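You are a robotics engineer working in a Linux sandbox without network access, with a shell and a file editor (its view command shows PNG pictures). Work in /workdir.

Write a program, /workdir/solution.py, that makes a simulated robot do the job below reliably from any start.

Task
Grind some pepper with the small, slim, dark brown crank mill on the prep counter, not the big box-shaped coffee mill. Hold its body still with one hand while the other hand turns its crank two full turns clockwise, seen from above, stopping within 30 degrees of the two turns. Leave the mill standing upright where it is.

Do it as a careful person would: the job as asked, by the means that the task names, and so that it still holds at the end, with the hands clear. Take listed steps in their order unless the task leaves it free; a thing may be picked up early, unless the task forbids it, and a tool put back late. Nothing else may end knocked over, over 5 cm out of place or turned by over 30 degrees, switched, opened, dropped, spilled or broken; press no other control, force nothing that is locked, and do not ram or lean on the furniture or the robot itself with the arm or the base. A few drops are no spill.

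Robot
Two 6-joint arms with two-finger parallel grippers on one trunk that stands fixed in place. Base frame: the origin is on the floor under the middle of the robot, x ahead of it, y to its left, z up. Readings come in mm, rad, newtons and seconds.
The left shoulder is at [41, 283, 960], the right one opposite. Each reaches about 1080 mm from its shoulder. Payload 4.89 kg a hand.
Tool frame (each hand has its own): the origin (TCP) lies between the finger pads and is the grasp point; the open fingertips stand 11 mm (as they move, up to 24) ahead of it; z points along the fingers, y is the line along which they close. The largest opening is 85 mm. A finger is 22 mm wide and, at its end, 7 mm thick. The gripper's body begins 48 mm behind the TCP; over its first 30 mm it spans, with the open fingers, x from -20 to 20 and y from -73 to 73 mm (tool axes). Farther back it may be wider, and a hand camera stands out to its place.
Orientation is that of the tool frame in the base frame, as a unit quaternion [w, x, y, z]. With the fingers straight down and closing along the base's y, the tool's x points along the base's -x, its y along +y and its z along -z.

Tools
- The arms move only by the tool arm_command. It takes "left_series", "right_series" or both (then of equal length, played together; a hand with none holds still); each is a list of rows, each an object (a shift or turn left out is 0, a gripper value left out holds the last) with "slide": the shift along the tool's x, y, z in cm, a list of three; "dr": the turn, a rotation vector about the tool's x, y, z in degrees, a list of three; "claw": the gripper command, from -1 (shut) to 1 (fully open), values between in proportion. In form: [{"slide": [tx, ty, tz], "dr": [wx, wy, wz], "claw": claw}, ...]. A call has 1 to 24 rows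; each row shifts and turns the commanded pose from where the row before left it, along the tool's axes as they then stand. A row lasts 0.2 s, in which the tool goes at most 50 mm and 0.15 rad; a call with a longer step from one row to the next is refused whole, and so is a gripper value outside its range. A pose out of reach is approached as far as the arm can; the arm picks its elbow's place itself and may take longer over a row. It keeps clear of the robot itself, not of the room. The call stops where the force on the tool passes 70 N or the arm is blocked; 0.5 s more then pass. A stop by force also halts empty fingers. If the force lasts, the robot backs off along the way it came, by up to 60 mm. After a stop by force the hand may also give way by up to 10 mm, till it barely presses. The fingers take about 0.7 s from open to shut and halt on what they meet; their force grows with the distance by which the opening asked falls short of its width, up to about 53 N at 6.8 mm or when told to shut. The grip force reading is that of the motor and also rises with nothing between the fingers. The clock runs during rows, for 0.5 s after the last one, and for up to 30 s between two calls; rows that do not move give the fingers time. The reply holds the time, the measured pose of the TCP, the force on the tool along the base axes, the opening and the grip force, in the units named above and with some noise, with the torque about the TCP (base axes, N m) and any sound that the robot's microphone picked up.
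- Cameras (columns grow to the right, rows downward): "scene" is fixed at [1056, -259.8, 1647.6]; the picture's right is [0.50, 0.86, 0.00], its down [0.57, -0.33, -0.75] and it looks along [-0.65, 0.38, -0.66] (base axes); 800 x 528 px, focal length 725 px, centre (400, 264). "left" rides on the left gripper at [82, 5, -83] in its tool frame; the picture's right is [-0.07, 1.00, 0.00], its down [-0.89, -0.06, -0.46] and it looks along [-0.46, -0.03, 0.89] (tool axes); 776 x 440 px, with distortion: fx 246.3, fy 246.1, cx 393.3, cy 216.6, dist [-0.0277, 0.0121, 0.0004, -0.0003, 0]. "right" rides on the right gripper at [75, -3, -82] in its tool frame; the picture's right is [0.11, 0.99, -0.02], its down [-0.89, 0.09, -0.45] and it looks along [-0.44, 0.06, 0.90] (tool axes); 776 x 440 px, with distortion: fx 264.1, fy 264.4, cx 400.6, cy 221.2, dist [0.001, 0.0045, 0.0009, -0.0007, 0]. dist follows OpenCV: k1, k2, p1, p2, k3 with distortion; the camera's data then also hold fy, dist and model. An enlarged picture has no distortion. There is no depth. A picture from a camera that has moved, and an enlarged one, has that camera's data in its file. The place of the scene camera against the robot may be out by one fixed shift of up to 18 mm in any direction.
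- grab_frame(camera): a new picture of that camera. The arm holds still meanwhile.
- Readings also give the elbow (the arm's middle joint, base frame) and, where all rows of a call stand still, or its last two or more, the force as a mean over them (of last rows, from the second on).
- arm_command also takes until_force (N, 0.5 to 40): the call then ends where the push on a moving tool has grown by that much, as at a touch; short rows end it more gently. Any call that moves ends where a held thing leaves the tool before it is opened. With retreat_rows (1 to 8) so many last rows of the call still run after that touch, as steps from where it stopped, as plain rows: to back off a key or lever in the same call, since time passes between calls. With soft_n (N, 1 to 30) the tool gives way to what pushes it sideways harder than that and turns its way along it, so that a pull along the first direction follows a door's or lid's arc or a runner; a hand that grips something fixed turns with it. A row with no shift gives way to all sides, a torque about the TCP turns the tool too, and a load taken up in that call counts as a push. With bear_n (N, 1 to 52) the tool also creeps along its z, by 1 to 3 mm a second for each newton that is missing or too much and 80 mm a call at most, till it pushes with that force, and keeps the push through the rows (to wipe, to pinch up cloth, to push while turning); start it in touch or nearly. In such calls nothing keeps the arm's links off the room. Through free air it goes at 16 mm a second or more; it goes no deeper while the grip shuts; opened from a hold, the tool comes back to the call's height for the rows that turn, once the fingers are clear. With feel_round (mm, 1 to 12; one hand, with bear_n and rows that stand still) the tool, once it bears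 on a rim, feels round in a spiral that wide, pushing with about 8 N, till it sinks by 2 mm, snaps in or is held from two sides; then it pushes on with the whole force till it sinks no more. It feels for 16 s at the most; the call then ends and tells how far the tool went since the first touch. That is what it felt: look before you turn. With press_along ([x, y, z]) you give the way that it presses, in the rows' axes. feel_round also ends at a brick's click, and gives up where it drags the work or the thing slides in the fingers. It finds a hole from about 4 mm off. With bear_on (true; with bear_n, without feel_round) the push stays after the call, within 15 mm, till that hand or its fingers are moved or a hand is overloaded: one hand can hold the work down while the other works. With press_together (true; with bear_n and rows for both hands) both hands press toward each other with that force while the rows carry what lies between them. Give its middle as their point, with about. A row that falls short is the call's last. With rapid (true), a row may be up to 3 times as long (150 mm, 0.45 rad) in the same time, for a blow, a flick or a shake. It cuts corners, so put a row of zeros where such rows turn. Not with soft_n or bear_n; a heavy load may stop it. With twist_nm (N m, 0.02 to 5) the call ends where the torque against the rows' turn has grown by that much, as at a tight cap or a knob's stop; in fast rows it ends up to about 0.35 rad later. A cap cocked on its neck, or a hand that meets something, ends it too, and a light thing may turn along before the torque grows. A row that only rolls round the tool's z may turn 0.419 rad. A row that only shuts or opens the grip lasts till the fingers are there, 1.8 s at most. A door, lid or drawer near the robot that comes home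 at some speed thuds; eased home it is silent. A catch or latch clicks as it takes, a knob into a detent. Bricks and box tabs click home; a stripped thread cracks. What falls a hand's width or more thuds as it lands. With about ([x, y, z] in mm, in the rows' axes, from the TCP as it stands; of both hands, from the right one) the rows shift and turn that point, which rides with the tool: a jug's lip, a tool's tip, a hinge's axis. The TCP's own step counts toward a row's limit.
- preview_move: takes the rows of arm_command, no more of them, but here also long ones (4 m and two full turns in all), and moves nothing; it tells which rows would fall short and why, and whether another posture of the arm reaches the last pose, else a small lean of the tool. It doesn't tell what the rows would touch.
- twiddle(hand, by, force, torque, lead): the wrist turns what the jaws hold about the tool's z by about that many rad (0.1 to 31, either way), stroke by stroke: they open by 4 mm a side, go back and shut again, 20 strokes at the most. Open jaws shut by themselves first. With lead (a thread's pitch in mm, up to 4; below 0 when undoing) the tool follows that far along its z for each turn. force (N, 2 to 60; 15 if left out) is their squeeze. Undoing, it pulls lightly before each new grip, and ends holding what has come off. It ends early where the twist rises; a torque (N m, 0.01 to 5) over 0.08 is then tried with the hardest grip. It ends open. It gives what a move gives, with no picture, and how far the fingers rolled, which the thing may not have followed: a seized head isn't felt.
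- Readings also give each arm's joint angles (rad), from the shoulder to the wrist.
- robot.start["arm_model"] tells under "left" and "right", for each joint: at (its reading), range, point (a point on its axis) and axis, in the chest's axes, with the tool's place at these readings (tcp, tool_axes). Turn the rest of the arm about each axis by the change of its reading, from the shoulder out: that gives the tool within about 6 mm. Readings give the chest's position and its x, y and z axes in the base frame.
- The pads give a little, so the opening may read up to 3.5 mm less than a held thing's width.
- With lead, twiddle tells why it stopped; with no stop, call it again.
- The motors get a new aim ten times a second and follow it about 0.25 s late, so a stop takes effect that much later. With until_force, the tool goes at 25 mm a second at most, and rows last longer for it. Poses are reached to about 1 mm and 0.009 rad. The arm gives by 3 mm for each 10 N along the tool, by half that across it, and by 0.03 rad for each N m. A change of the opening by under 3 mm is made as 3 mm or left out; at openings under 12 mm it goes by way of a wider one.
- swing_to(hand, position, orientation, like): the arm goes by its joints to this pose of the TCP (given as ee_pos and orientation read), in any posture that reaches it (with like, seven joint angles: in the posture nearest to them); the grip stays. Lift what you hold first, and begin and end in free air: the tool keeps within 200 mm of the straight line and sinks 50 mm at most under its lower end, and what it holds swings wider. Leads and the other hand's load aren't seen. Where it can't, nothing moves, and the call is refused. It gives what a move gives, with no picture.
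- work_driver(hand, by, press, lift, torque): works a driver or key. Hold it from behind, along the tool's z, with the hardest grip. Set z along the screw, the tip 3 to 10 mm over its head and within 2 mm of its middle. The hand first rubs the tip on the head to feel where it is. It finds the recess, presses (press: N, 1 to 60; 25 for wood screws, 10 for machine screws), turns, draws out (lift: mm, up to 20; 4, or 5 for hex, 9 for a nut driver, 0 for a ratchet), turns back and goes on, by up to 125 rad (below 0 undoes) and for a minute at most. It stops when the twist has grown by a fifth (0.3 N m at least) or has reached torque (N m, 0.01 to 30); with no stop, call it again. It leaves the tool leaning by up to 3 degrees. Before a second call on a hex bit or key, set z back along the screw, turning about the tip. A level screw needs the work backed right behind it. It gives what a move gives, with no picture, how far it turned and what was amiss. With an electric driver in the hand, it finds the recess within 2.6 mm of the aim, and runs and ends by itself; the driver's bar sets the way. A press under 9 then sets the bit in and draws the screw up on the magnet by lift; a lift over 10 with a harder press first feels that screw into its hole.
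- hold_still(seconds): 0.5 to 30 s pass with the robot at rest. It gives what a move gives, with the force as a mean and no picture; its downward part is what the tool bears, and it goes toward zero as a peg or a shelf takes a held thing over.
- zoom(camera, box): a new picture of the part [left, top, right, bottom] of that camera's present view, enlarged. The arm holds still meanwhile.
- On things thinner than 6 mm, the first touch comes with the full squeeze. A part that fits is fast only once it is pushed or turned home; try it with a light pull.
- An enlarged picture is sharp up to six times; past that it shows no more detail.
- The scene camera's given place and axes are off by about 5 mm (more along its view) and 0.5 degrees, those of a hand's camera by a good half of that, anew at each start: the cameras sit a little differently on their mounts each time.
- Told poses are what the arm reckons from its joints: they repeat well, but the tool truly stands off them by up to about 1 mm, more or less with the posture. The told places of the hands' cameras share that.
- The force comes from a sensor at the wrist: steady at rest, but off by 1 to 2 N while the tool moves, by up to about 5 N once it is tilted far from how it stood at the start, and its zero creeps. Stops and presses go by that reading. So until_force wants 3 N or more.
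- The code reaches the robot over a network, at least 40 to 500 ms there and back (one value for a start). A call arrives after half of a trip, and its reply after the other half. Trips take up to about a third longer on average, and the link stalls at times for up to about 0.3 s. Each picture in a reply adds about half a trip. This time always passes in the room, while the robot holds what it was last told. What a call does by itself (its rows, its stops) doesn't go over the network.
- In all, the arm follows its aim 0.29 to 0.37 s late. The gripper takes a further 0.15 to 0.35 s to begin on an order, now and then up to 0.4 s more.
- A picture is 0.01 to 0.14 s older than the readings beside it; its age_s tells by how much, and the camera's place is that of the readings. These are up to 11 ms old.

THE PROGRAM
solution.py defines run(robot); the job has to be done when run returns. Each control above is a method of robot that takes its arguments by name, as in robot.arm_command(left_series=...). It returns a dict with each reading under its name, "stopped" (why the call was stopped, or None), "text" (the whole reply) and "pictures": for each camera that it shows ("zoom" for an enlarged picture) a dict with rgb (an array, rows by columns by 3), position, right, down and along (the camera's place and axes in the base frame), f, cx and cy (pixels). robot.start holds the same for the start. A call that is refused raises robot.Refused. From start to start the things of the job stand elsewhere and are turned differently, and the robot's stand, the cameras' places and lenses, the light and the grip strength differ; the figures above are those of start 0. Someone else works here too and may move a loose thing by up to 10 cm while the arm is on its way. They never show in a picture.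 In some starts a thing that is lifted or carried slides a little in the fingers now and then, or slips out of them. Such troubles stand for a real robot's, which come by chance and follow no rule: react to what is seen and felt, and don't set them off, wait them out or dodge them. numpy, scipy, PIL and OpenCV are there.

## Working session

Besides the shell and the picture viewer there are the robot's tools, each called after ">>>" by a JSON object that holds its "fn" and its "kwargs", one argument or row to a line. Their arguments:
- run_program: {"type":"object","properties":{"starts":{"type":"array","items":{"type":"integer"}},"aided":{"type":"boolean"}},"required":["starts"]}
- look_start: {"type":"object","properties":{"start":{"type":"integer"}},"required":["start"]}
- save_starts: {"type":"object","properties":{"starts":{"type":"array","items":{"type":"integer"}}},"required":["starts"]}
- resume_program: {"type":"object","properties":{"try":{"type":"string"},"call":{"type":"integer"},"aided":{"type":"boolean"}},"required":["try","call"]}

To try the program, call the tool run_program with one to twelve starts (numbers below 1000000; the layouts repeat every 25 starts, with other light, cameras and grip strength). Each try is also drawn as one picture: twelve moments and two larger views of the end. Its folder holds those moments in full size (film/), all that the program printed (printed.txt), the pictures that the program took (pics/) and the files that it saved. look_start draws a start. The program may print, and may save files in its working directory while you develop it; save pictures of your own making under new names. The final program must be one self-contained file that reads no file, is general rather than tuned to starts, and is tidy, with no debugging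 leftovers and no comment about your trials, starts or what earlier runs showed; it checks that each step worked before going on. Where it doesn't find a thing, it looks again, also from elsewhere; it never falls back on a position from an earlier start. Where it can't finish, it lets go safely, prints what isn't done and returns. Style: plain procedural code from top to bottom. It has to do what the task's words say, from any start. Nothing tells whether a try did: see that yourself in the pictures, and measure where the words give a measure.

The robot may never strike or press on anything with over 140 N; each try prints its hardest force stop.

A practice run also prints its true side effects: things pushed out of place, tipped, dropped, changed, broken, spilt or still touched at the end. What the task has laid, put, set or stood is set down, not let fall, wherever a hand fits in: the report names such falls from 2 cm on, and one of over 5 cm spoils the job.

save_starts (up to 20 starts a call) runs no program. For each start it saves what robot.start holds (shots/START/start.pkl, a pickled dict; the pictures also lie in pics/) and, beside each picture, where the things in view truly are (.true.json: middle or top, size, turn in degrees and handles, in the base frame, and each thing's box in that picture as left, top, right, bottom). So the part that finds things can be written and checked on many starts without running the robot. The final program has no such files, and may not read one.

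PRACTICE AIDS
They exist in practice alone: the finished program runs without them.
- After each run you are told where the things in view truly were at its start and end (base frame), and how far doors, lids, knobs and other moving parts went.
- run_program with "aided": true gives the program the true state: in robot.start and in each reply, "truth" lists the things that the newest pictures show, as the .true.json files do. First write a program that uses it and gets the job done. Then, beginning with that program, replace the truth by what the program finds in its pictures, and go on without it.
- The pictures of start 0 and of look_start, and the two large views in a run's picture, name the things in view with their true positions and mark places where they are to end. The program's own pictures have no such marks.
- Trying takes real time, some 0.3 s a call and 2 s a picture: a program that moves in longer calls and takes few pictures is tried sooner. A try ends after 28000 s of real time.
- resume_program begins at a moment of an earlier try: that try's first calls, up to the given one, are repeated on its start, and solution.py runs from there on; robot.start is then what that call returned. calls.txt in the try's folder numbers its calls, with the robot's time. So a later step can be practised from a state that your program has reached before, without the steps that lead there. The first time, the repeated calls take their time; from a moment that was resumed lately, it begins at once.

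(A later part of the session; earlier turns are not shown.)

View /workdir/m_scene.png

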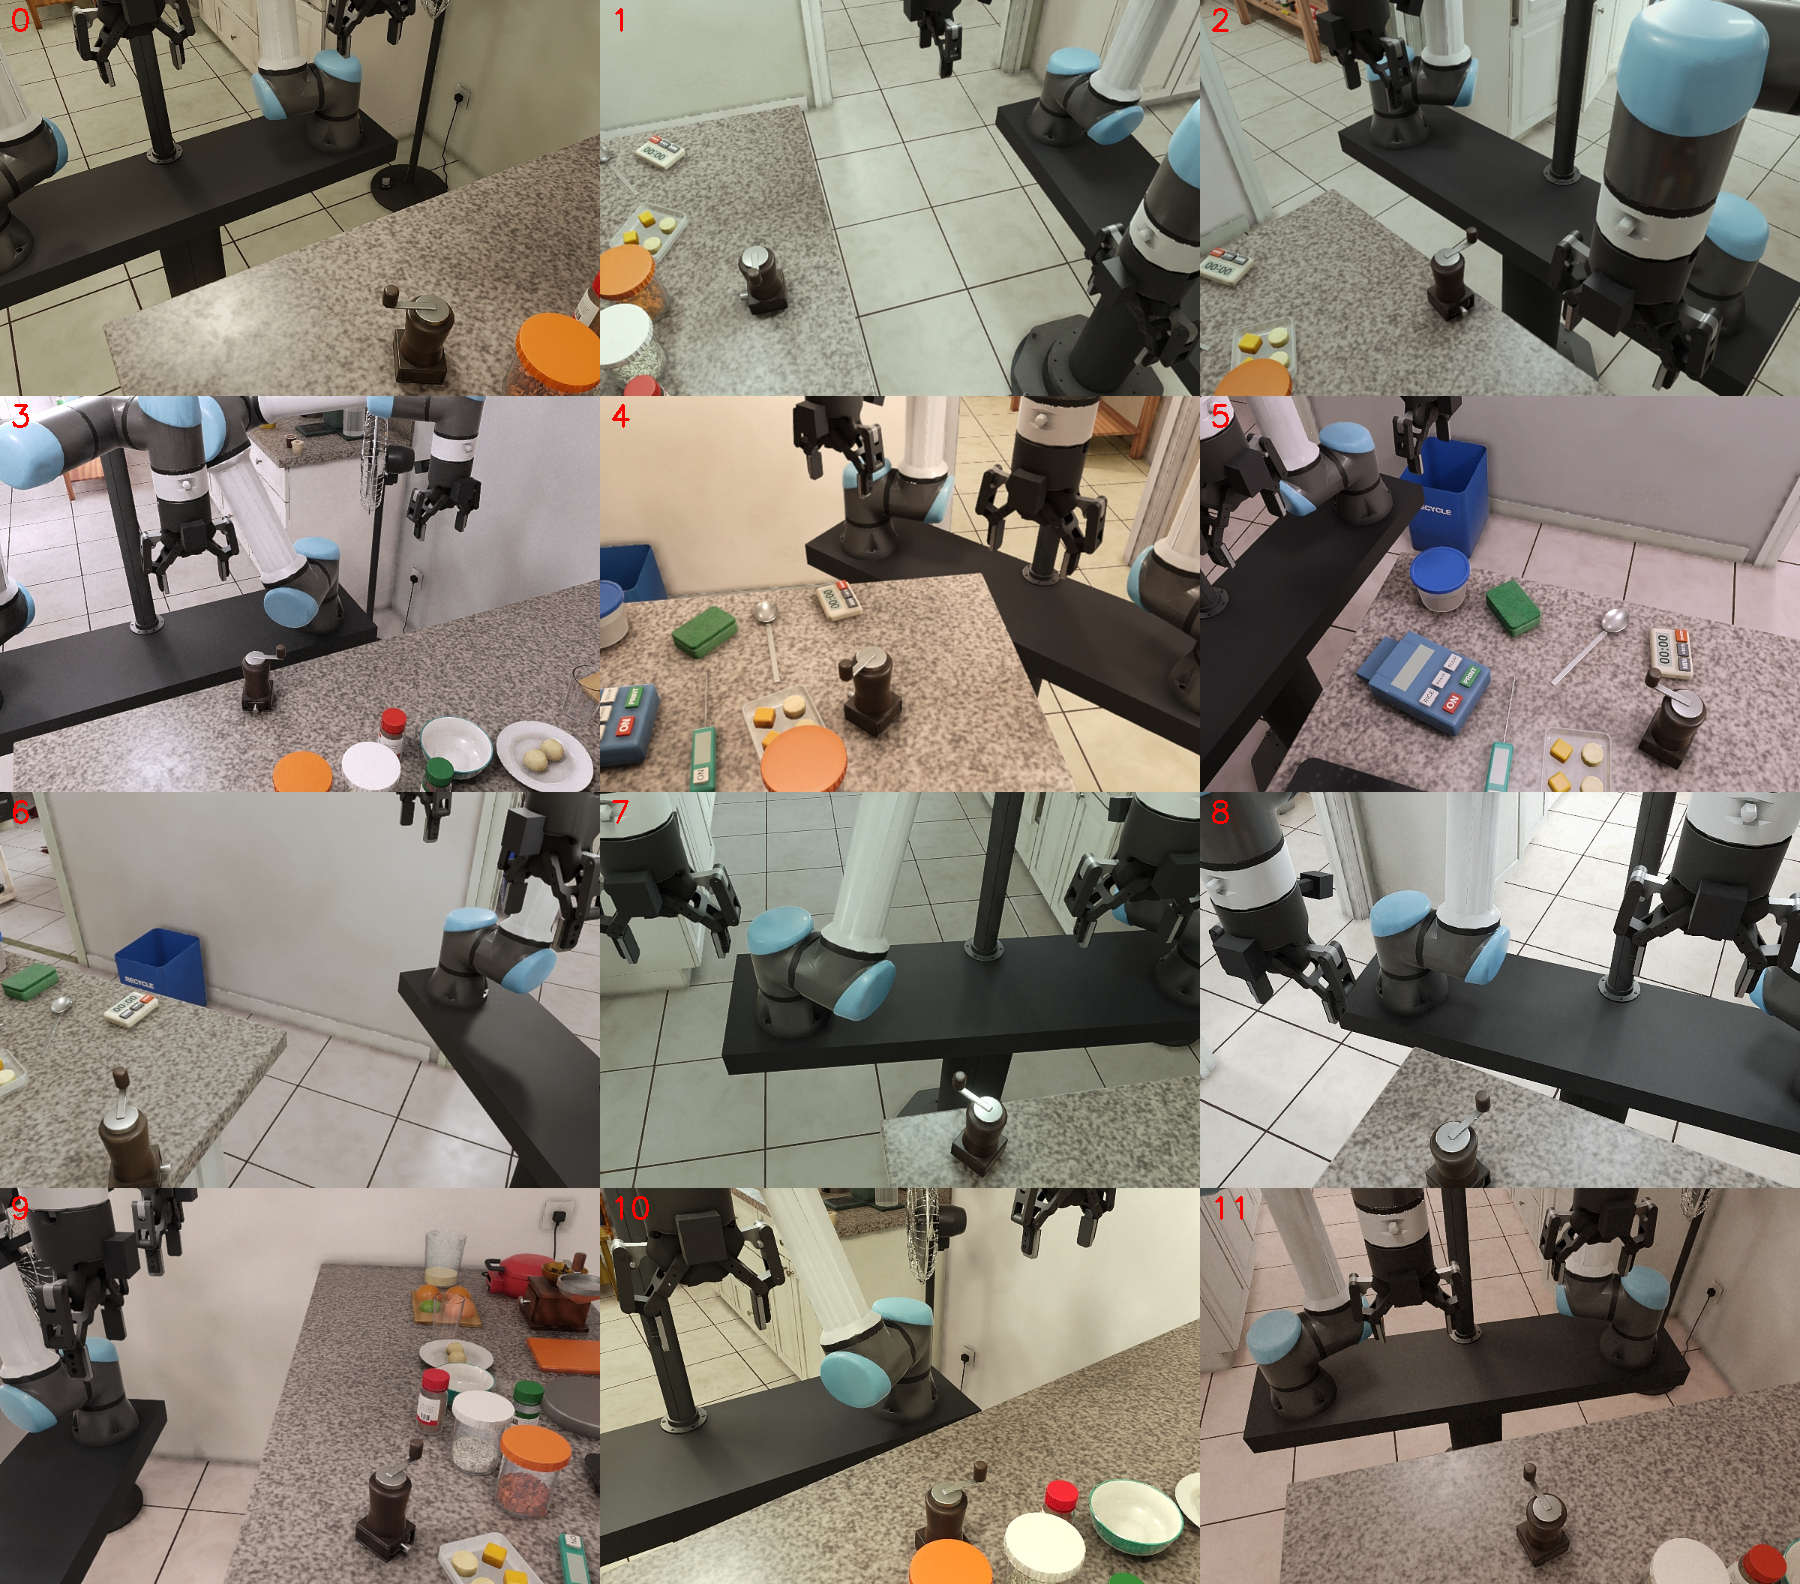

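```bash
cd /workdir; cat > lst.py <<'E'
import pickle,numpy as np,cv2,json,sys,os
def truth(s):
    T={}
    for c in ['scene','left','right']:
        for t in json.load(open(f'shots/{s}/pics/000_{c}.true.json'))['things']:
            T.setdefault((t['name'],tuple(t['centre'])),t)
    return list(T.values())
if __name__=='__main__':
  for s in sorted(map(int,os.listdir('shots'))):
    if len(sys.argv)>1 and not int(sys.argv[1])<=s<=int(sys.argv[2]): continue
    d=pickle.load(open(f'shots/{s}/start.pkl','rb'))
    T=truth(s)
    m=[t for t in T if t['name']=='crank pepper mill'][0]
    c=[t for t in T if t['name']=='crank pepper mill crank'][0]
    h=np.array(c['handles'][0])-c['pivot']
    near=sorted([(round(np.hypot(t['centre'][0]-m['centre'][0],t['centre'][1]-m['centre'][1])),t['name']) for t in T if 'pepper' not in t['name']])[:2]
    print(s,m['centre'][:2],m['foot_top_z'],m['size'],'yaw',m['yaw'],'R %.1f ang %.0f'%(np.hypot(*h[:2]),np.degrees(np.arctan2(h[1],h[0]))),'piv',c['pivot'][2]-m['foot_top_z'][0],'h',c['handles'][0][2]-m['foot_top_z'][0],c['now'],'chest',d['chest position'][2],near)
E
python3 lst.py; python3 -c "
import pickle,numpy as np,cv2,json
ims=[]
for s in [1,2,4,5,6,8]:
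    d=pickle.load(open(f'shots/{s}/start.pkl','rb'))
    for c in ['right','left']:
        im=cv2.resize(d['pictures'][c]['rgb'],(485,275)).copy()
        cv2.putText(im,str(s)+c,(10,30),0,1,(255,0,0),2)
        ims.append(im)
m=np.vstack([np.hstack(ims[i:i+4]) for i in range(0,12,4)])
cv2.imwrite('m_hand.png',m[:,:,::-1])
"
```

```text
0 [769.0, 96.0] [964.0, 1081.0] [64.0, 64.0, 117.0] yaw -123.0 R 53.5 ang -123 piv 127.0 h 147.0 -0.0 chest 960.0 []
1 [872.0, -81.0] [933.0, 1047.0] [62.0, 62.0, 114.0] yaw 83.0 R 51.4 ang 83 piv 124.0 h 143.0 0.0 chest 960.2 []
2 [394.0, 115.0] [863.0, 968.0] [57.0, 57.0, 105.0] yaw 170.0 R 47.7 ang 170 piv 115.0 h 132.0 -0.0 chest 960.0 [(275, 'banana piece'), (277, 'banana piece')]
3 [359.0, 154.0] [876.0, 983.0] [58.0, 58.0, 107.0] yaw 64.0 R 48.8 ang 64 piv 116.0 h 134.0 -0.0 chest 960.2 [(275, 'lentil jar'), (275, 'lentil jar lid')]
4 [573.0, 15.0] [934.0, 1048.0] [62.0, 62.0, 114.0] yaw 1.0 R 52.0 ang 1 piv 124.0 h 143.0 -0.0 chest 960.1 [(104, 'banana piece'), (118, 'banana piece')]
5 [916.0, -12.0] [966.0, 1084.0] [64.0, 64.0, 118.0] yaw 170.0 R 53.8 ang 170 piv 129.0 h 148.0 -0.0 chest 960.0 [(200, 'spoon'), (316, 'label maker print button')]
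6 [838.0, 88.0] [947.0, 1064.0] [64.0, 64.0, 117.0] yaw -93.0 R 53.1 ang -93 piv 127.0 h 146.0 0.0 chest 960.2 []
7 [442.0, -134.0] [882.0, 989.0] [58.0, 58.0, 107.0] yaw -137.0 R 48.1 ang -137 piv 117.0 h 134.0 -0.0 chest 960.1 [(412, 'lentil jar lid')]
8 [484.0, -133.0] [922.0, 1036.0] [62.0, 62.0, 114.0] yaw 155.0 R 51.5 ang 156 piv 124.0 h 143.0 -0.0 chest 960.0 [(119, 'kitchen timer minute button'), (141, 'kitchen timer second button')]
9 [697.0, -26.0] [940.0, 1055.0] [63.0, 63.0, 116.0] yaw 47.0 R 52.3 ang 47 piv 126.0 h 145.0 -0.0 chest 960.0 []
10 [481.0, 258.0] [858.0, 964.0] [58.0, 58.0, 106.0] yaw 88.0 R 48.0 ang 88 piv 115.0 h 133.0 -0.0 chest 959.9 [(114, 'lentil jar'), (114, 'lentil jar lid')]
11 [582.0, 37.0] [936.0, 1052.0] [63.0, 63.0, 116.0] yaw -164.0 R 51.9 ang -164 piv 126.0 h 145.0 -0.0 chest 960.0 [(204, 'rice jar lid'), (297, 'kitchen timer minute button')]
```

View /workdir/m_hand.png

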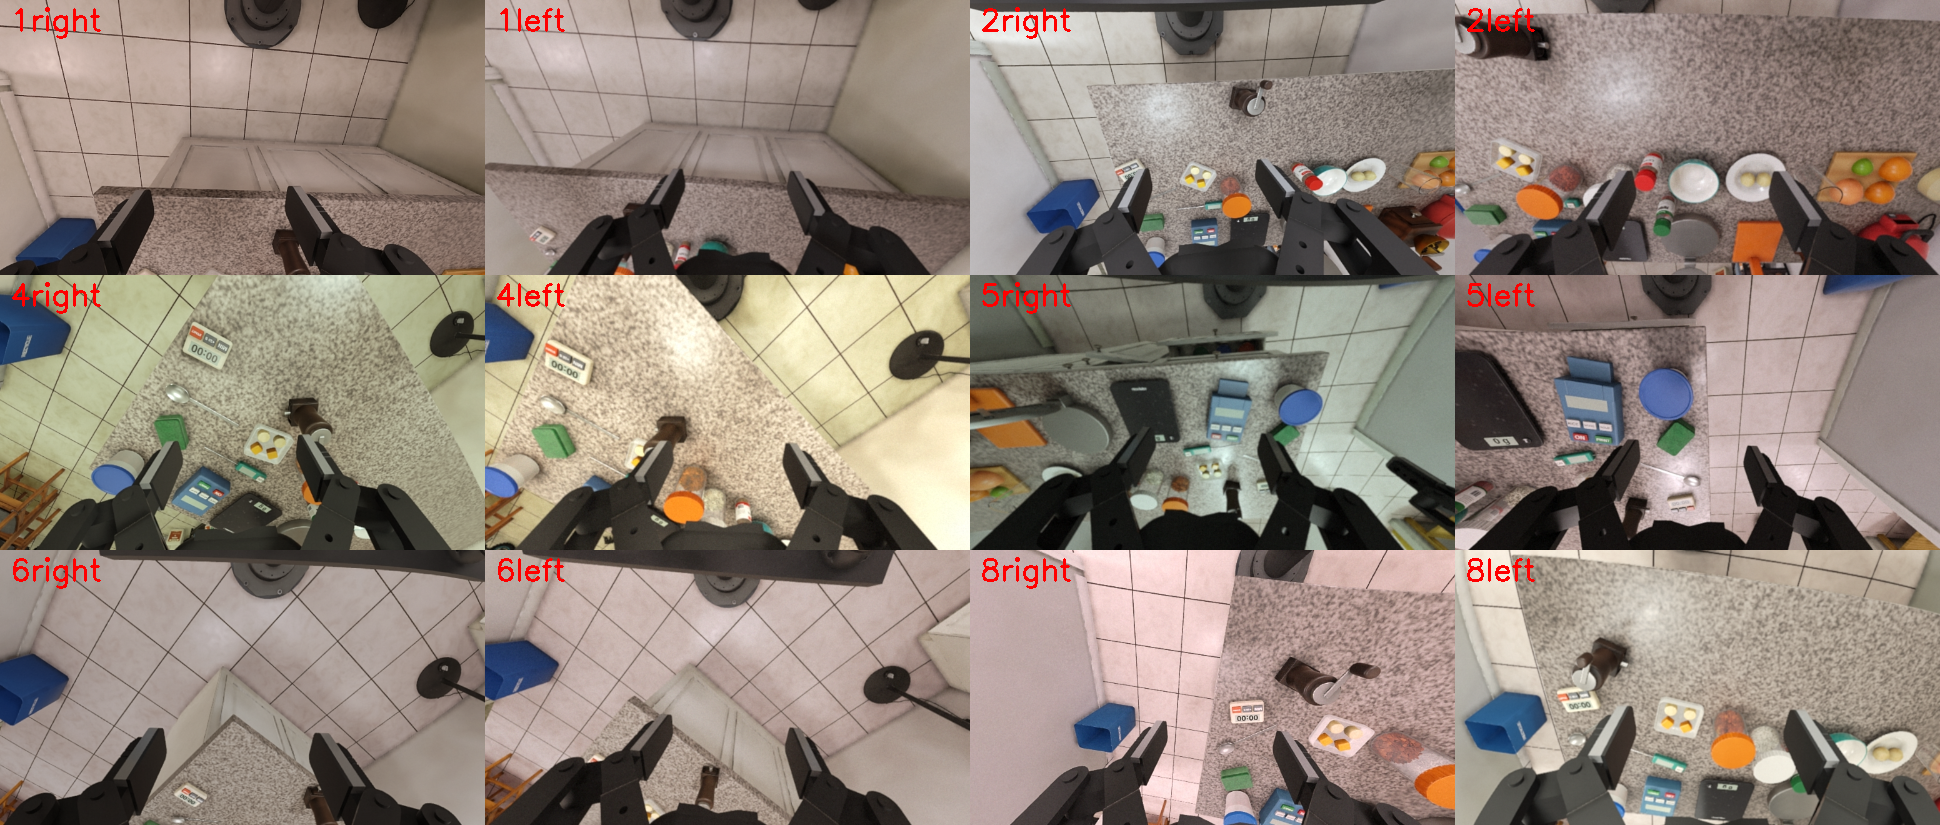

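>>> {"fn": "save_starts", "kwargs": {
  "starts": [12,13,14,15,16,17,18,19,20,21,22,23,24]
}}

```text
shots/12: start.pkl, pics/000_scene.true.json, pics/000_right.true.json, pics/000_left.true.json
shots/13: start.pkl, pics/000_scene.true.json, pics/000_right.true.json, pics/000_left.true.json
shots/14: start.pkl, pics/000_scene.true.json, pics/000_right.true.json, pics/000_left.true.json
shots/15: start.pkl, pics/000_scene.true.json, pics/000_right.true.json, pics/000_left.true.json
shots/16: start.pkl, pics/000_scene.true.json, pics/000_right.true.json, pics/000_left.true.json
shots/17: start.pkl, pics/000_scene.true.json, pics/000_right.true.json, pics/000_left.true.json
shots/18: start.pkl, pics/000_scene.true.json, pics/000_right.true.json, pics/000_left.true.json
shots/19: start.pkl, pics/000_scene.true.json, pics/000_right.true.json, pics/000_left.true.json
shots/20: start.pkl, pics/000_scene.true.json, pics/000_right.true.json, pics/000_left.true.json
shots/21: start.pkl, pics/000_scene.true.json, pics/000_right.true.json, pics/000_left.true.json
shots/22: start.pkl, pics/000_scene.true.json, pics/000_right.true.json, pics/000_left.true.json
shots/23: start.pkl, pics/000_scene.true.json, pics/000_right.true.json, pics/000_left.true.json
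shots/24: start.pkl, pics/000_scene.true.json, pics/000_right.true.json, pics/000_left.true.json
```

```bash
cd /workdir; python3 lst.py 12 24; python3 -c "
import pickle,numpy as np,cv2,json
ims=[]
for s in range(12,25):
    d=pickle.load(open(f'shots/{s}/start.pkl','rb'))
    im=cv2.resize(d['pictures']['scene']['rgb'],(480,317),interpolation=cv2.INTER_AREA).copy()
    cv2.putText(im,str(s),(10,30),0,1,(255,0,0),2)
    ims.append(im)
ims+=[ims[0]*0]*3
m=np.vstack([np.hstack(ims[i:i+4]) for i in range(0,16,4)])
cv2.imwrite('m_scene2.png',m[:,:,::-1])
for s in range(25):
    d=pickle.load(open(f'shots/{s}/start.pkl','rb'))
    print(s,d['left_ee_pos'],d['right_ee_pos'],d['arm_model']['left']['point'][0],[round(d['pictures'][c]['f']) for c in ['scene','left','right']],d['pictures']['left']['rgb'].shape[:2],d['pictures']['left']['model'])
"
```

```text
12 [502.0, 235.0] [840.0, 944.0] [57.0, 57.0, 104.0] yaw -161.0 R 46.8 ang -160 piv 114.0 h 131.0 -0.0 chest 960.1 [(115, 'lentil jar lid'), (129, 'banana piece')]
13 [466.0, -145.0] [832.0, 935.0] [56.0, 56.0, 102.0] yaw -29.0 R 46.5 ang -28 piv 112.0 h 129.0 -0.0 chest 959.9 [(176, 'kitchen timer start button'), (205, 'banana piece')]
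14 [424.0, 87.0] [868.0, 973.0] [58.0, 58.0, 106.0] yaw -31.0 R 48.4 ang -30 piv 115.0 h 132.0 -0.0 chest 960.0 [(202, 'banana piece'), (231, 'mango piece')]
15 [581.0, 162.0] [847.0, 952.0] [57.0, 57.0, 105.0] yaw -20.0 R 47.8 ang -20 piv 114.0 h 131.0 -0.0 chest 960.1 [(121, 'banana piece'), (134, 'lentil jar')]
16 [573.0, -138.0] [832.0, 935.0] [56.0, 56.0, 103.0] yaw -95.0 R 47.3 ang -96 piv 112.0 h 129.0 -0.0 chest 960.0 [(186, 'banana piece'), (216, 'berry tray')]
17 [438.0, 139.0] [822.0, 923.0] [55.0, 55.0, 101.0] yaw 142.0 R 46.2 ang 141 piv 110.0 h 127.0 -0.0 chest 959.9 [(235, 'lentil jar'), (235, 'lentil jar lid')]
18 [551.0, 47.0] [856.0, 959.0] [56.0, 56.0, 103.0] yaw 18.0 R 46.5 ang 19 piv 113.0 h 130.0 -0.0 chest 960.0 [(132, 'banana piece'), (147, 'banana piece')]
19 [547.0, 50.0] [944.0, 1060.0] [63.0, 63.0, 116.0] yaw -143.0 R 52.8 ang -143 piv 126.0 h 145.0 -0.0 chest 960.0 [(199, 'spice jar'), (199, 'spice jar cap')]
20 [646.0, -69.0] [979.0, 1097.0] [65.0, 65.0, 119.0] yaw 53.0 R 54.4 ang 54 piv 129.0 h 148.0 -0.0 chest 960.1 [(105, 'kitchen timer minute button'), (133, 'kitchen timer second button')]
21 [617.0, -16.0] [971.0, 1089.0] [64.0, 64.0, 118.0] yaw 167.0 R 53.4 ang 167 piv 129.0 h 148.0 -0.0 chest 960.1 []
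22 [689.0, -66.0] [945.0, 1061.0] [64.0, 64.0, 117.0] yaw 54.0 R 53.0 ang 54 piv 127.0 h 146.0 -0.0 chest 960.0 [(404, 'rice jar lid')]
23 [742.0, -24.0] [936.0, 1051.0] [63.0, 63.0, 115.0] yaw 27.0 R 51.9 ang 28 piv 125.0 h 144.0 -0.0 chest 960.0 []
24 [631.0, -68.0] [940.0, 1055.0] [63.0, 63.0, 115.0] yaw 19.0 R 53.1 ang 20 piv 125.0 h 144.0 -0.0 chest 959.9 [(222, 'lentil jar lid')]
0 [412.3, 235.8, 1258.1] [372.9, -106.8, 1288.2] [60.0, 420.0, 0.0] [725, 246, 264] (440, 776) radial
1 [490.7, 271.6, 1218.4] [496.2, -261.1, 1228.0] [60.0, 420.0, 0.0] [725, 242, 279] (440, 776) radial
2 [487.0, 444.2, 1171.0] [387.9, -18.6, 1212.7] [60.0, 420.0, 0.0] [704, 287, 243] (440, 776) radial
3 [361.3, 541.3, 1185.2] [384.2, 53.8, 1212.7] [60.0, 420.0, 0.0] [725, 234, 260] (440, 776) radial
4 [445.6, 162.2, 1218.2] [454.9, -133.7, 1228.7] [60.0, 420.0, 0.0] [725, 257, 264] (440, 776) radial
5 [441.1, 173.5, 1247.2] [367.3, -125.3, 1311.1] [60.0, 420.0, 0.0] [725, 250, 236] (440, 776) radial
6 [356.3, 153.5, 1314.2] [339.6, -187.3, 1319.0] [60.0, 420.0, 0.0] [715, 270, 312] (440, 776) radial
7 [387.6, -3.6, 1243.0] [355.1, -481.9, 1229.0] [60.0, 420.0, 0.0] [721, 276, 342] (440, 776) radial
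8 [380.7, 77.6, 1286.9] [465.5, -311.7, 1202.9] [60.0, 420.0, 0.0] [725, 345, 231] (440, 776) radial
9 [359.2, 147.1, 1309.5] [368.2, -122.2, 1295.3] [60.0, 420.0, 0.0] [725, 304, 301] (440, 776) radial
10 [378.9, 478.3, 1229.1] [386.7, 33.5, 1216.5] [60.0, 420.0, 0.0] [725, 273, 250] (440, 776) radial
11 [361.4, 141.1, 1296.3] [372.4, -109.2, 1243.0] [60.0, 420.0, 0.0] [609, 320, 247] (440, 776) radial
12 [340.0, 444.9, 1171.1] [384.5, 50.9, 1192.9] [60.0, 420.0, 0.0] [725, 263, 228] (440, 776) radial
13 [555.3, 77.5, 1100.9] [448.0, -448.5, 1123.8] [60.0, 420.0, 0.0] [725, 270, 279] (440, 776) radial
14 [513.4, 321.8, 1213.3] [453.6, -137.9, 1190.6] [60.0, 420.0, 0.0] [725, 237, 233] (440, 776) radial
15 [447.3, 338.5, 1164.6] [463.3, -102.1, 1216.6] [60.0, 420.0, 0.0] [725, 309, 292] (440, 776) radial
16 [557.8, 56.0, 1092.8] [442.8, -404.3, 1144.8] [60.0, 420.0, 0.0] [725, 317, 270] (440, 776) radial
17 [327.7, 454.3, 1180.1] [382.1, 65.1, 1166.6] [60.0, 420.0, 0.0] [725, 227, 279] (440, 776) radial
18 [468.9, 306.2, 1210.5] [586.1, -219.6, 1151.9] [60.0, 420.0, 0.0] [725, 283, 227] (440, 776) radial
19 [437.0, 183.9, 1229.4] [340.6, -186.2, 1294.9] [60.0, 420.0, 0.0] [725, 254, 297] (440, 776) radial
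20 [369.5, 118.5, 1299.6] [426.0, -209.3, 1259.1] [60.0, 420.0, 0.0] [725, 268, 257] (440, 776) radial
21 [435.2, 189.0, 1229.8] [349.5, -166.8, 1279.8] [60.0, 420.0, 0.0] [654, 238, 264] (440, 776) radial
22 [439.7, 177.2, 1224.8] [431.3, -198.7, 1233.2] [60.0, 420.0, 0.0] [725, 258, 241] (440, 776) radial
23 [354.6, 157.4, 1311.0] [367.1, -124.2, 1271.4] [60.0, 420.0, 0.0] [725, 252, 259] (440, 776) radial
24 [369.8, 117.8, 1254.8] [492.0, -268.4, 1222.4] [60.0, 420.0, 0.0] [725, 251, 250] (440, 776) radial
```

View /workdir/m_scene2.png

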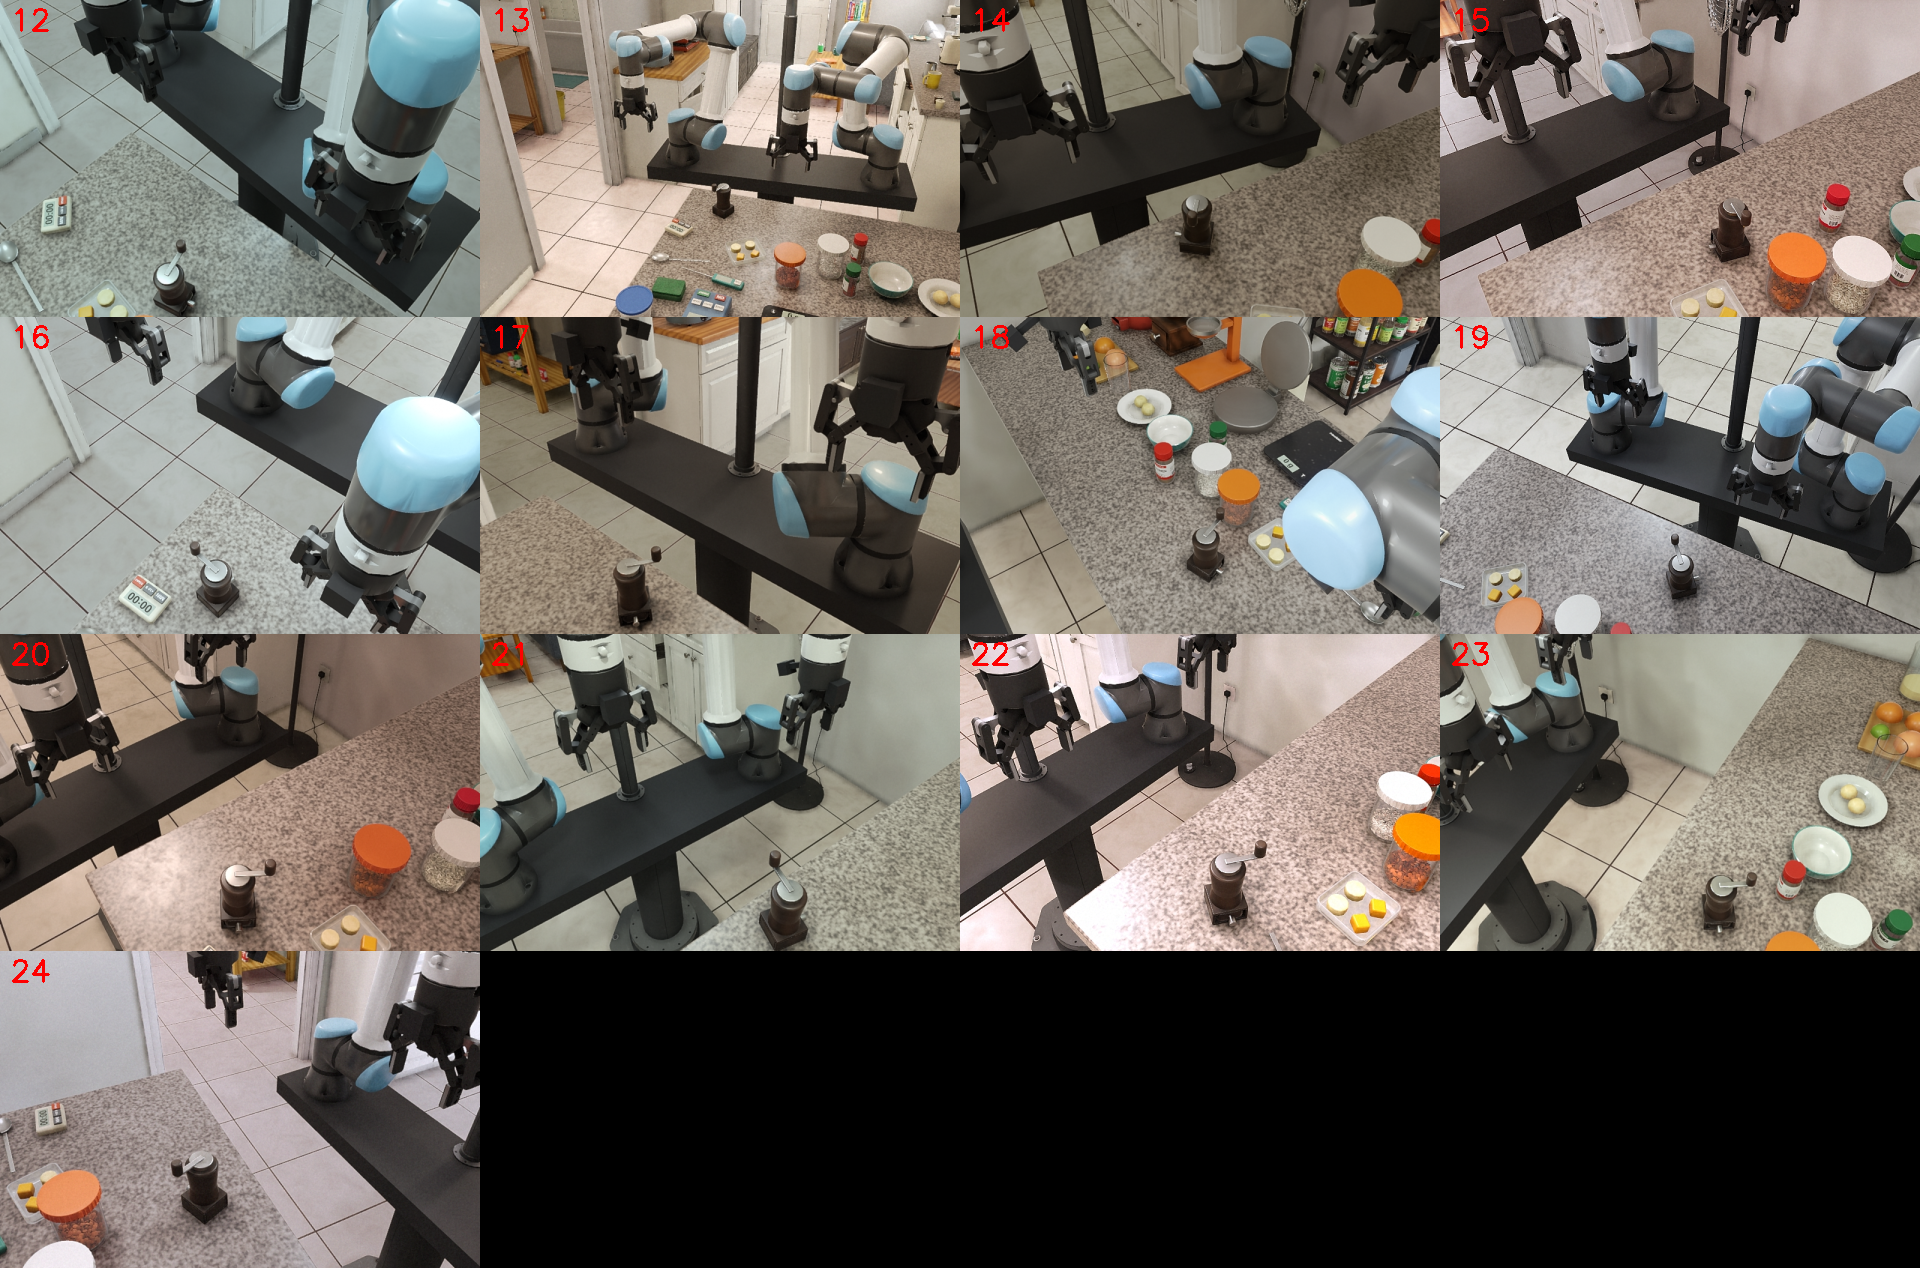

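```bash
cd /workdir; mkdir -p dev; cat > dev/lib0.py <<'E'
import numpy as np, cv2, pickle
from scipy.spatial.transform import Rotation as Rot
UP=np.array([0,0,1.])
def unit(v): return np.asarray(v,float)/np.linalg.norm(v)
def heading(a): return np.array([np.cos(a),np.sin(a),0.])
def pose(r,h):
    w,x,y,z=r[h+'_orientation']
    return np.array(r[h+'_ee_pos'],float),Rot.from_quat([x,y,z,w]).as_matrix()
def quat(R):
    x,y,z,w=Rot.from_matrix(R).as_quat(); return [float(w),float(x),float(y),float(z)]
def frame(z,x):
    z=unit(z); y=unit(np.cross(z,x)); return np.column_stack([np.cross(y,z),y,z])
def ik(h,p,R,flip):
    M=np.diag([1,-1,1.]) if h=='left' else np.eye(3)
    p=M@p-[60,-420,960]; R=M@R@M
    w=p-242*R[:,2]
    rho=np.hypot(w[0],w[1])
    a=np.arctan2(w[1],w[0])-np.arcsin(133.7/rho)
    X=heading(a); Y=heading(a+np.pi/2)
    q5=np.arccos(R[:,2]@Y)*(-1 if flip else 1)
    d=(R[:,2]-Y*np.cos(q5))/np.sin(q5)
    pit=np.arctan2(-d@X,-d[2])
    u=X*np.cos(pit)-UP*np.sin(pit)
    q6=np.arctan2(u@R[:,1],-u@R[:,0])
    e=w-100*u; r,z=e@X,e[2]
    c=(r*r+z*z-425**2-392**2)/(2*425*392)
    q3=np.arccos(np.clip(c,-1,1))
    q1=np.arctan2(r,z)-np.arctan2(392*np.sin(q3),425+392*np.cos(q3))
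    return [float(v) for v in (a,q1,0,q3,q1+q3-pit,q5,q6)]
def rows_to(p,R,path):
    rows=[]
    for p1,R1 in path:
        rows.append({'slide':(R.T@(p1-p)/10).tolist(),'dr':Rot.from_matrix(R.T@R1).as_rotvec(degrees=True).tolist()})
        p,R=p1,R1
    return rows
def line(p,R,p1,R1,step=40,turn=.13):
    w=Rot.from_matrix(R.T@R1).as_rotvec()
    n=int(max(1,np.ceil(np.linalg.norm(p1-p)/step),np.ceil(np.linalg.norm(w)/turn)))
    return [(p+(p1-p)*t,R@Rot.from_rotvec(w*t).as_matrix()) for t in np.arange(1,n+1)/n]
S={}
def show(tag,r,hs=('left','right')):
    print(tag,'t',r['clock'],r['stopped'],*[(h[0],r[h+'_ee_pos'],'F',r[h+'_contact_force'],'T',r[h+'_ft_torque'],r[h+'_grip_width'],r[h+'_gripper_force']) for h in hs])
def move(robot,h,p1,R1,step=40,claw=None,**kw):
    p,R=pose(S['r'],h)
    rows=rows_to(p,R,line(p,R,np.array(p1,float),R1,step))
    if claw is not None: rows[0]['claw']=claw
    for i in range(0,len(rows),24):
        S['r']=robot.arm_command(**{h+'_series':rows[i:i+24]},**kw)
        if S['r']['stopped']: print('STOP',S['r']['stopped']); break
    return S['r']
def truth(r):
    T=r['truth']
    if isinstance(T,dict): T=T.get('things',T)
    m=[t for t in T if t['name']=='crank pepper mill'][0]
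    c=[t for t in T if t['name']=='crank pepper mill crank'][0]
    return np.array([*m['centre'][:2],m['foot_top_z'][0]]),m['size'][2]/110,np.array(c['handles'][0])
E
cat > dev/e1.py <<'E'
def run(robot):
    S['r']=robot.start
    print(str(robot.start['truth'])[:300])
    foot,s,knob=truth(robot.start)
    log=[]
    def keep(tag,r):
        log.append((tag,{k:v for k,v in r.items()})); print(tag,list(r['pictures']),r.get('clock'))
    keep('z',robot.zoom(camera='scene',box=[340,355,580,515]))
    keep('zg',robot.zoom(camera='scene',box=[110,0,380,210]))
    down=frame(-UP,[-1,0,0])
    r=move(robot,'right',[480,-300,1250],down); keep('mv',r); print(r['text'])
    d=heading(np.radians(-45)); RH=frame(d,UP)
    p=foot+UP*230-d*130
    q=ik('left',p,RH,True); print(q)
    r=S['r']=robot.swing_to(hand='left',position=p.tolist(),orientation=quat(RH),like=q); print(r['text'])
    r=move(robot,'left',foot+UP*70-d*130,RH); keep('pre',r); show('pre',r)
    keep('sc',robot.grab_frame(camera='scene'))
    tcp=foot+UP*70-d*130
    side=np.cross(d,UP)
    c=tcp-d*80+UP*40
    for tag,pp,z,x in [('side',c+side*170+UP*110,-side*1.0-UP*.55,-UP),('top',c+UP*190+side*10,-UP,side),('mill',foot+UP*230,-UP,side)]:
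        if tag=='side': x=UP; z=-side*.6-UP*1; x=-UP; 
        r=move(robot,'right',pp,frame(z,x)); show(tag,r)
        keep(tag,robot.grab_frame(camera='right'))
        keep(tag+'z',robot.zoom(camera='right',box=[200,60,600,340]))
    keep('l',robot.grab_frame(camera='left'))
    print({k:(v if k!='rgb' else v.shape) for k,v in log[-2][1]['pictures']['zoom'].items()})
    print(robot.preview_move(right_series=[{'slide':[-60,0,0]}])['text'])
    pickle.dump(log,open('log.pkl','wb'))
E
cat dev/lib0.py dev/e1.py > solution.py
```

```text
(no output)
```

>>> {"fn": "run_program", "kwargs": {
  "starts": [11],
  "aided": true
}}

```text
start 11: the program ran to its end; ended at 15 s after 17 calls; force stops 0; side effects: none; picture: runs/003_start11/film.png
truly, at the start (base frame, mm): crank pepper mill middle [582.0, 37.0, 994.0], turned -164.0 degrees; crank pepper mill crank middle [562.0, 31.0, 1066.0], turned to -0.0 degrees (shut 0.0, open 360.0); crank pepper mill drawer middle [581.0, 43.0, 949.0], slid to 0.0 (shut 0.0, open 42.0); rice jar lid middle [706.0, 199.0, 1046.0], turned -103.0 degrees; kitchen timer minute button middle [673.0, -246.0, 958.0], slid to -0.0 (shut 0.0, open 3.0)
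truly, at the end (base frame, mm): crank pepper mill middle [582.0, 37.0, 994.0], turned -164.0 degrees; crank pepper mill crank middle [562.0, 31.0, 1066.0], turned to -0.0 degrees (shut 0.0, open 360.0); crank pepper mill drawer middle [581.0, 43.0, 949.0], slid to 0.0 (shut 0.0, open 42.0); rice jar middle [706.0, 199.0, 994.0], turned -103.0 degrees; rice jar lid middle [706.0, 199.0, 1046.0], turned -103.0 degrees; lentil jar lid middle [777.0, 112.0, 1046.0], turned -58.0 degrees; banana piece middle [749.0, -1.0, 949.0], turned -88.0 degrees; lentil jar middle [777.0, 112.0, 994.0], turned -58.0 degrees; spice jar middle [709.0, 310.0, 992.0], turned -88.0 degrees; spice jar cap middle [709.0, 310.0, 1042.0], turned -88.0 degrees; banana piece middle [751.0, -49.0, 949.0], turned -68.0 degrees; berry tray middle [774.0, -24.0, 948.0], turned -88.0 degrees; mango piece middle [797.0, 0.0, 951.0], turned -48.0 degrees; mango piece middle [799.0, -47.0, 951.0], turned -28.0 degrees; probe thermometer button middle [871.0, 40.0, 956.0], slid to -0.0 (shut 0.0, open 3.0); kitchen timer minute button middle [673.0, -246.0, 958.0], slid to -0.0 (shut 0.0, open 3.0)
truly, parts that move: crank pepper mill crank turns from 0 (shut) to 360 (open) degrees: -0 at the start, -0 to -0 on the way, -0 at the end; crank pepper mill drawer slides from 0 (shut) to 42 (open) mm: 0 at the start, 0 to 0 on the way, 0 at the end; kitchen timer minute button slides from 0 (shut) to 3 (open) mm: -0 at the start, -0 to -0 on the way, -0 at the end; kitchen timer second button slides from 0 (shut) to 3 (open) mm: -0 at the start, -0 to -0 on the way, -0 at the end; kitchen timer start button slides from 0 (shut) to 3 (open) mm: -0 at the start, -0 to -0 on the way, -0 at the end; probe thermometer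 button slides from 0 (shut) to 3 (open) mm: -0 at the start, -0 to -0 on the way, -0 at the end
e: 0.0
right_joint angles: [-0.037, -0.143, 0.0, 1.426, 1.281, 1.569, -0.037]
right_elbow: [0.2, -411.1, 1381.0]
right joints allow a turn about the tool's z of: [2.967, -2.967]
chest position: [0.0, 0.0, 960.0]
chest axes: [[1.0, 0.0, 0.0], [0.0, 1.0, 0.0], [0.0, 0.0, 1.0]]
[-0.053768889354809, -0.30347411480591335, 0.0, 2.131113698249827, 0.2568432566490171, -0.7316292740426394, 4.5562182042767286e-17]
clock: 5.6
left_ee_pos: [490.1, 128.9, 1165.9]
left_orientation: [0.272, 0.654, -0.27, 0.653]
left_contact_force: [-2.5, 1.0, -0.9]
left_ft_torque: [0.03, -0.17, 0.41]
left_grip_width: 85.3
left_gripper_force: 0.0
left_joint angles: [-0.054, -0.304, 0.0, 2.131, 0.257, -0.731, 0.003]
left_elbow: [-67.0, 406.1, 1366.0]
right_ee_pos: [479.6, -300.4, 1249.6]
right_orientation: [0.0, 0.0, 1.0, 0.0]
right_contact_force: [-0.3, -0.1, 0.5]
right_ft_torque: [0.01, -0.03, 0.0]
right_grip_width: 85.3
right_gripper_force: 0.0
right_joint angles: [-0.035, -0.143, 0.0, 1.426, 1.283, 1.571, -0.033]
right_elbow: [0.2, -411.1, 1381.0]
chest position: [0.0, 0.0, 960.0]
chest axes: [[1.0, 0.0, 0.0], [0.0, 1.0, 0.0], [0.0, 0.0, 1.0]]
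pre [] 7.2
pre t 7.2 None ('l', [489.8, 129.5, 1006.0], 'F', [-2.5, 1.7, -0.7], 'T', [0.05, -0.17, 0.34], 85.3, 0.1) ('r', [479.8, -300.6, 1249.5], 'F', [0.0, 0.3, 0.4], 'T', [-0.03, 0.0, 0.01], 85.3, 0.0)
sc ['scene'] None
side t 10.2 None ('l', [490.0, 129.5, 1006.3], 'F', [-1.6, 1.5, -1.3], 'T', [0.0, -0.22, 0.26], 85.3, 0.1) ('r', [312.6, 66.1, 1156.0], 'F', [1.6, 1.7, 1.7], 'T', [-0.3, 0.25, 0.0], 85.3, 0.0)
side ['right'] None
sidez ['zoom'] None
top t 12.3 None ('l', [490.2, 129.8, 1006.4], 'F', [-2.0, 1.7, -0.6], 'T', [0.05, -0.15, 0.29], 85.3, 0.0) ('r', [426.9, 177.9, 1237.5], 'F', [-0.7, -0.2, -0.1], 'T', [0.01, -0.09, 0.01], 85.3, 0.0)
top ['right'] None
topz ['zoom'] None
mill t 14.5 None ('l', [490.3, 129.4, 1006.2], 'F', [-1.9, 1.7, -0.8], 'T', [0.04, -0.16, 0.29], 85.3, 0.1) ('r', [583.1, 36.7, 1165.3], 'F', [-0.7, -0.2, -0.2], 'T', [0.02, -0.11, 0.0], 85.3, 0.0)
mill ['right'] None
millz ['zoom'] None
l ['left'] None
{'position': array([ 525.2,  -14. , 1248.4]), 'right': array([-0.7514,  0.6584,  0.0429]), 'down': array([0.5959, 0.6491, 0.4728]), 'along': array([ 0.2835,  0.3808, -0.8801]), 'f': 388.8, 'cx': 331.8, 'cy': 258.6, 'age_s': 0.042, 'rgb': (443, 776, 3)}
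right hand would fall short: row 1 (row 1: joint 3 at its end (1 is at the shoulder); short by 498.0 mm and 0.0 rad; no clear posture reaches the last pose from here)
```

```bash
cd /workdir; ls runs/003_start11 runs/003_start11/pics; head -c 1200 runs/003_start11/printed.txt; cat > dev/mont.py <<'E'
import sys,cv2,numpy as np
out,cols,w=sys.argv[1],int(sys.argv[2]),int(sys.argv[3])
ims=[cv2.imread(f) for f in sys.argv[4:]]
ims=[cv2.resize(i,(w,int(i.shape[0]*w/i.shape[1])),interpolation=cv2.INTER_AREA) for i in ims]
rows=[]
for k in range(0,len(ims),cols):
    r=ims[k:k+cols]; h=max(i.shape[0] for i in r)
    r=[np.pad(i,((0,h-i.shape[0]),(0,0),(0,0))) for i in r]+[np.zeros((h,w,3),np.uint8)]*(cols-len(r))
    rows.append(np.hstack(r))
cv2.imwrite(out,np.vstack(rows))
E
python3 dev/mont.py v.png 2 776 $(ls runs/003_start11/pics/*.png | grep -v 000_ | sed -n '1p;2p;3p;4p;6p;9p')
```

```text
runs/003_start11:
calls.txt
film
film.png
log.pkl
pics
printed.txt
solution.py

runs/003_start11/pics:
000_left.json
000_left.png
000_right.json
000_right.png
000_scene.json
000_scene.png
001_zoom.json
001_zoom.png
002_zoom.json
002_zoom.png
007_scene.json
007_scene.png
009_right.json
009_right.png
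010_zoom.json
010_zoom.png
013_right.json
013_right.png
014_zoom.json
014_zoom.png
016_right.json
016_right.png
017_zoom.json
017_zoom.png
018_left.json
018_left.png
[{'name': 'crank pepper mill', 'centre': [582.0, 37.0, 994.0], 'size': [63.0, 63.0, 116.0], 'yaw': -164.0, 'tilt': 0, 'foot_top_z': [936.0, 1052.0]}, {'name': 'crank pepper mill crank', 'centre': [562.0, 31.0, 1066.0], 'handles': [[532.0, 23.0, 1081.0]], 'moves': 'turns', 'axis': [0.0, 0.0, -1.0], '
z ['zoom'] None
zg ['zoom'] None
mv [] 2.1
clock: 2.1
left_ee_pos: [361.4, 141.1, 1296.4]
left_orientation: [0.001, 0.0, 1.0, 0.0]
left_contact_force: [-0.3, -0.2, 0.2]
left_ft_torque: [0.04, -0.03, -0.01]
left_grip_width: 85.3
left_gripper_force: 0.1
left_joint angles: [0.414, -0.168, 0.0, 1.319, 1.154, 1.571, 0.414]
left_elbow: [-7.9, 442.1, 1378.9]
right_ee_pos: [479.7, -300.7, 1249.9]
right_orientation: [0.0, 0.0, 1.0, 0.001]
right_contact_force: [-0.8, 0.0, -0.1]
right_ft_torque: [0.0, -0.11, 0.02]
right_grip_width: 85.3
right_gripper_force: 0.0
right_joint angles: [-0.037, -0.143, 0.0, 1.426, 1.281, 1.569, -0.037]
right_elbow: [0.2, -411.1, 1381.0]
right joints allow a turn about the tool's z of: [2.967, -2.967]
chest position: [0.0, 0.0, 960.0]
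chest axes: [[1.0, 0.0, 0.0], [0.0, 1.0, 0.0], [0.0, 0.0, 1.0]]
[-0.053768889354809, -0.30347411480591335, 0.0, 2.131113698249827, 0.2568
```

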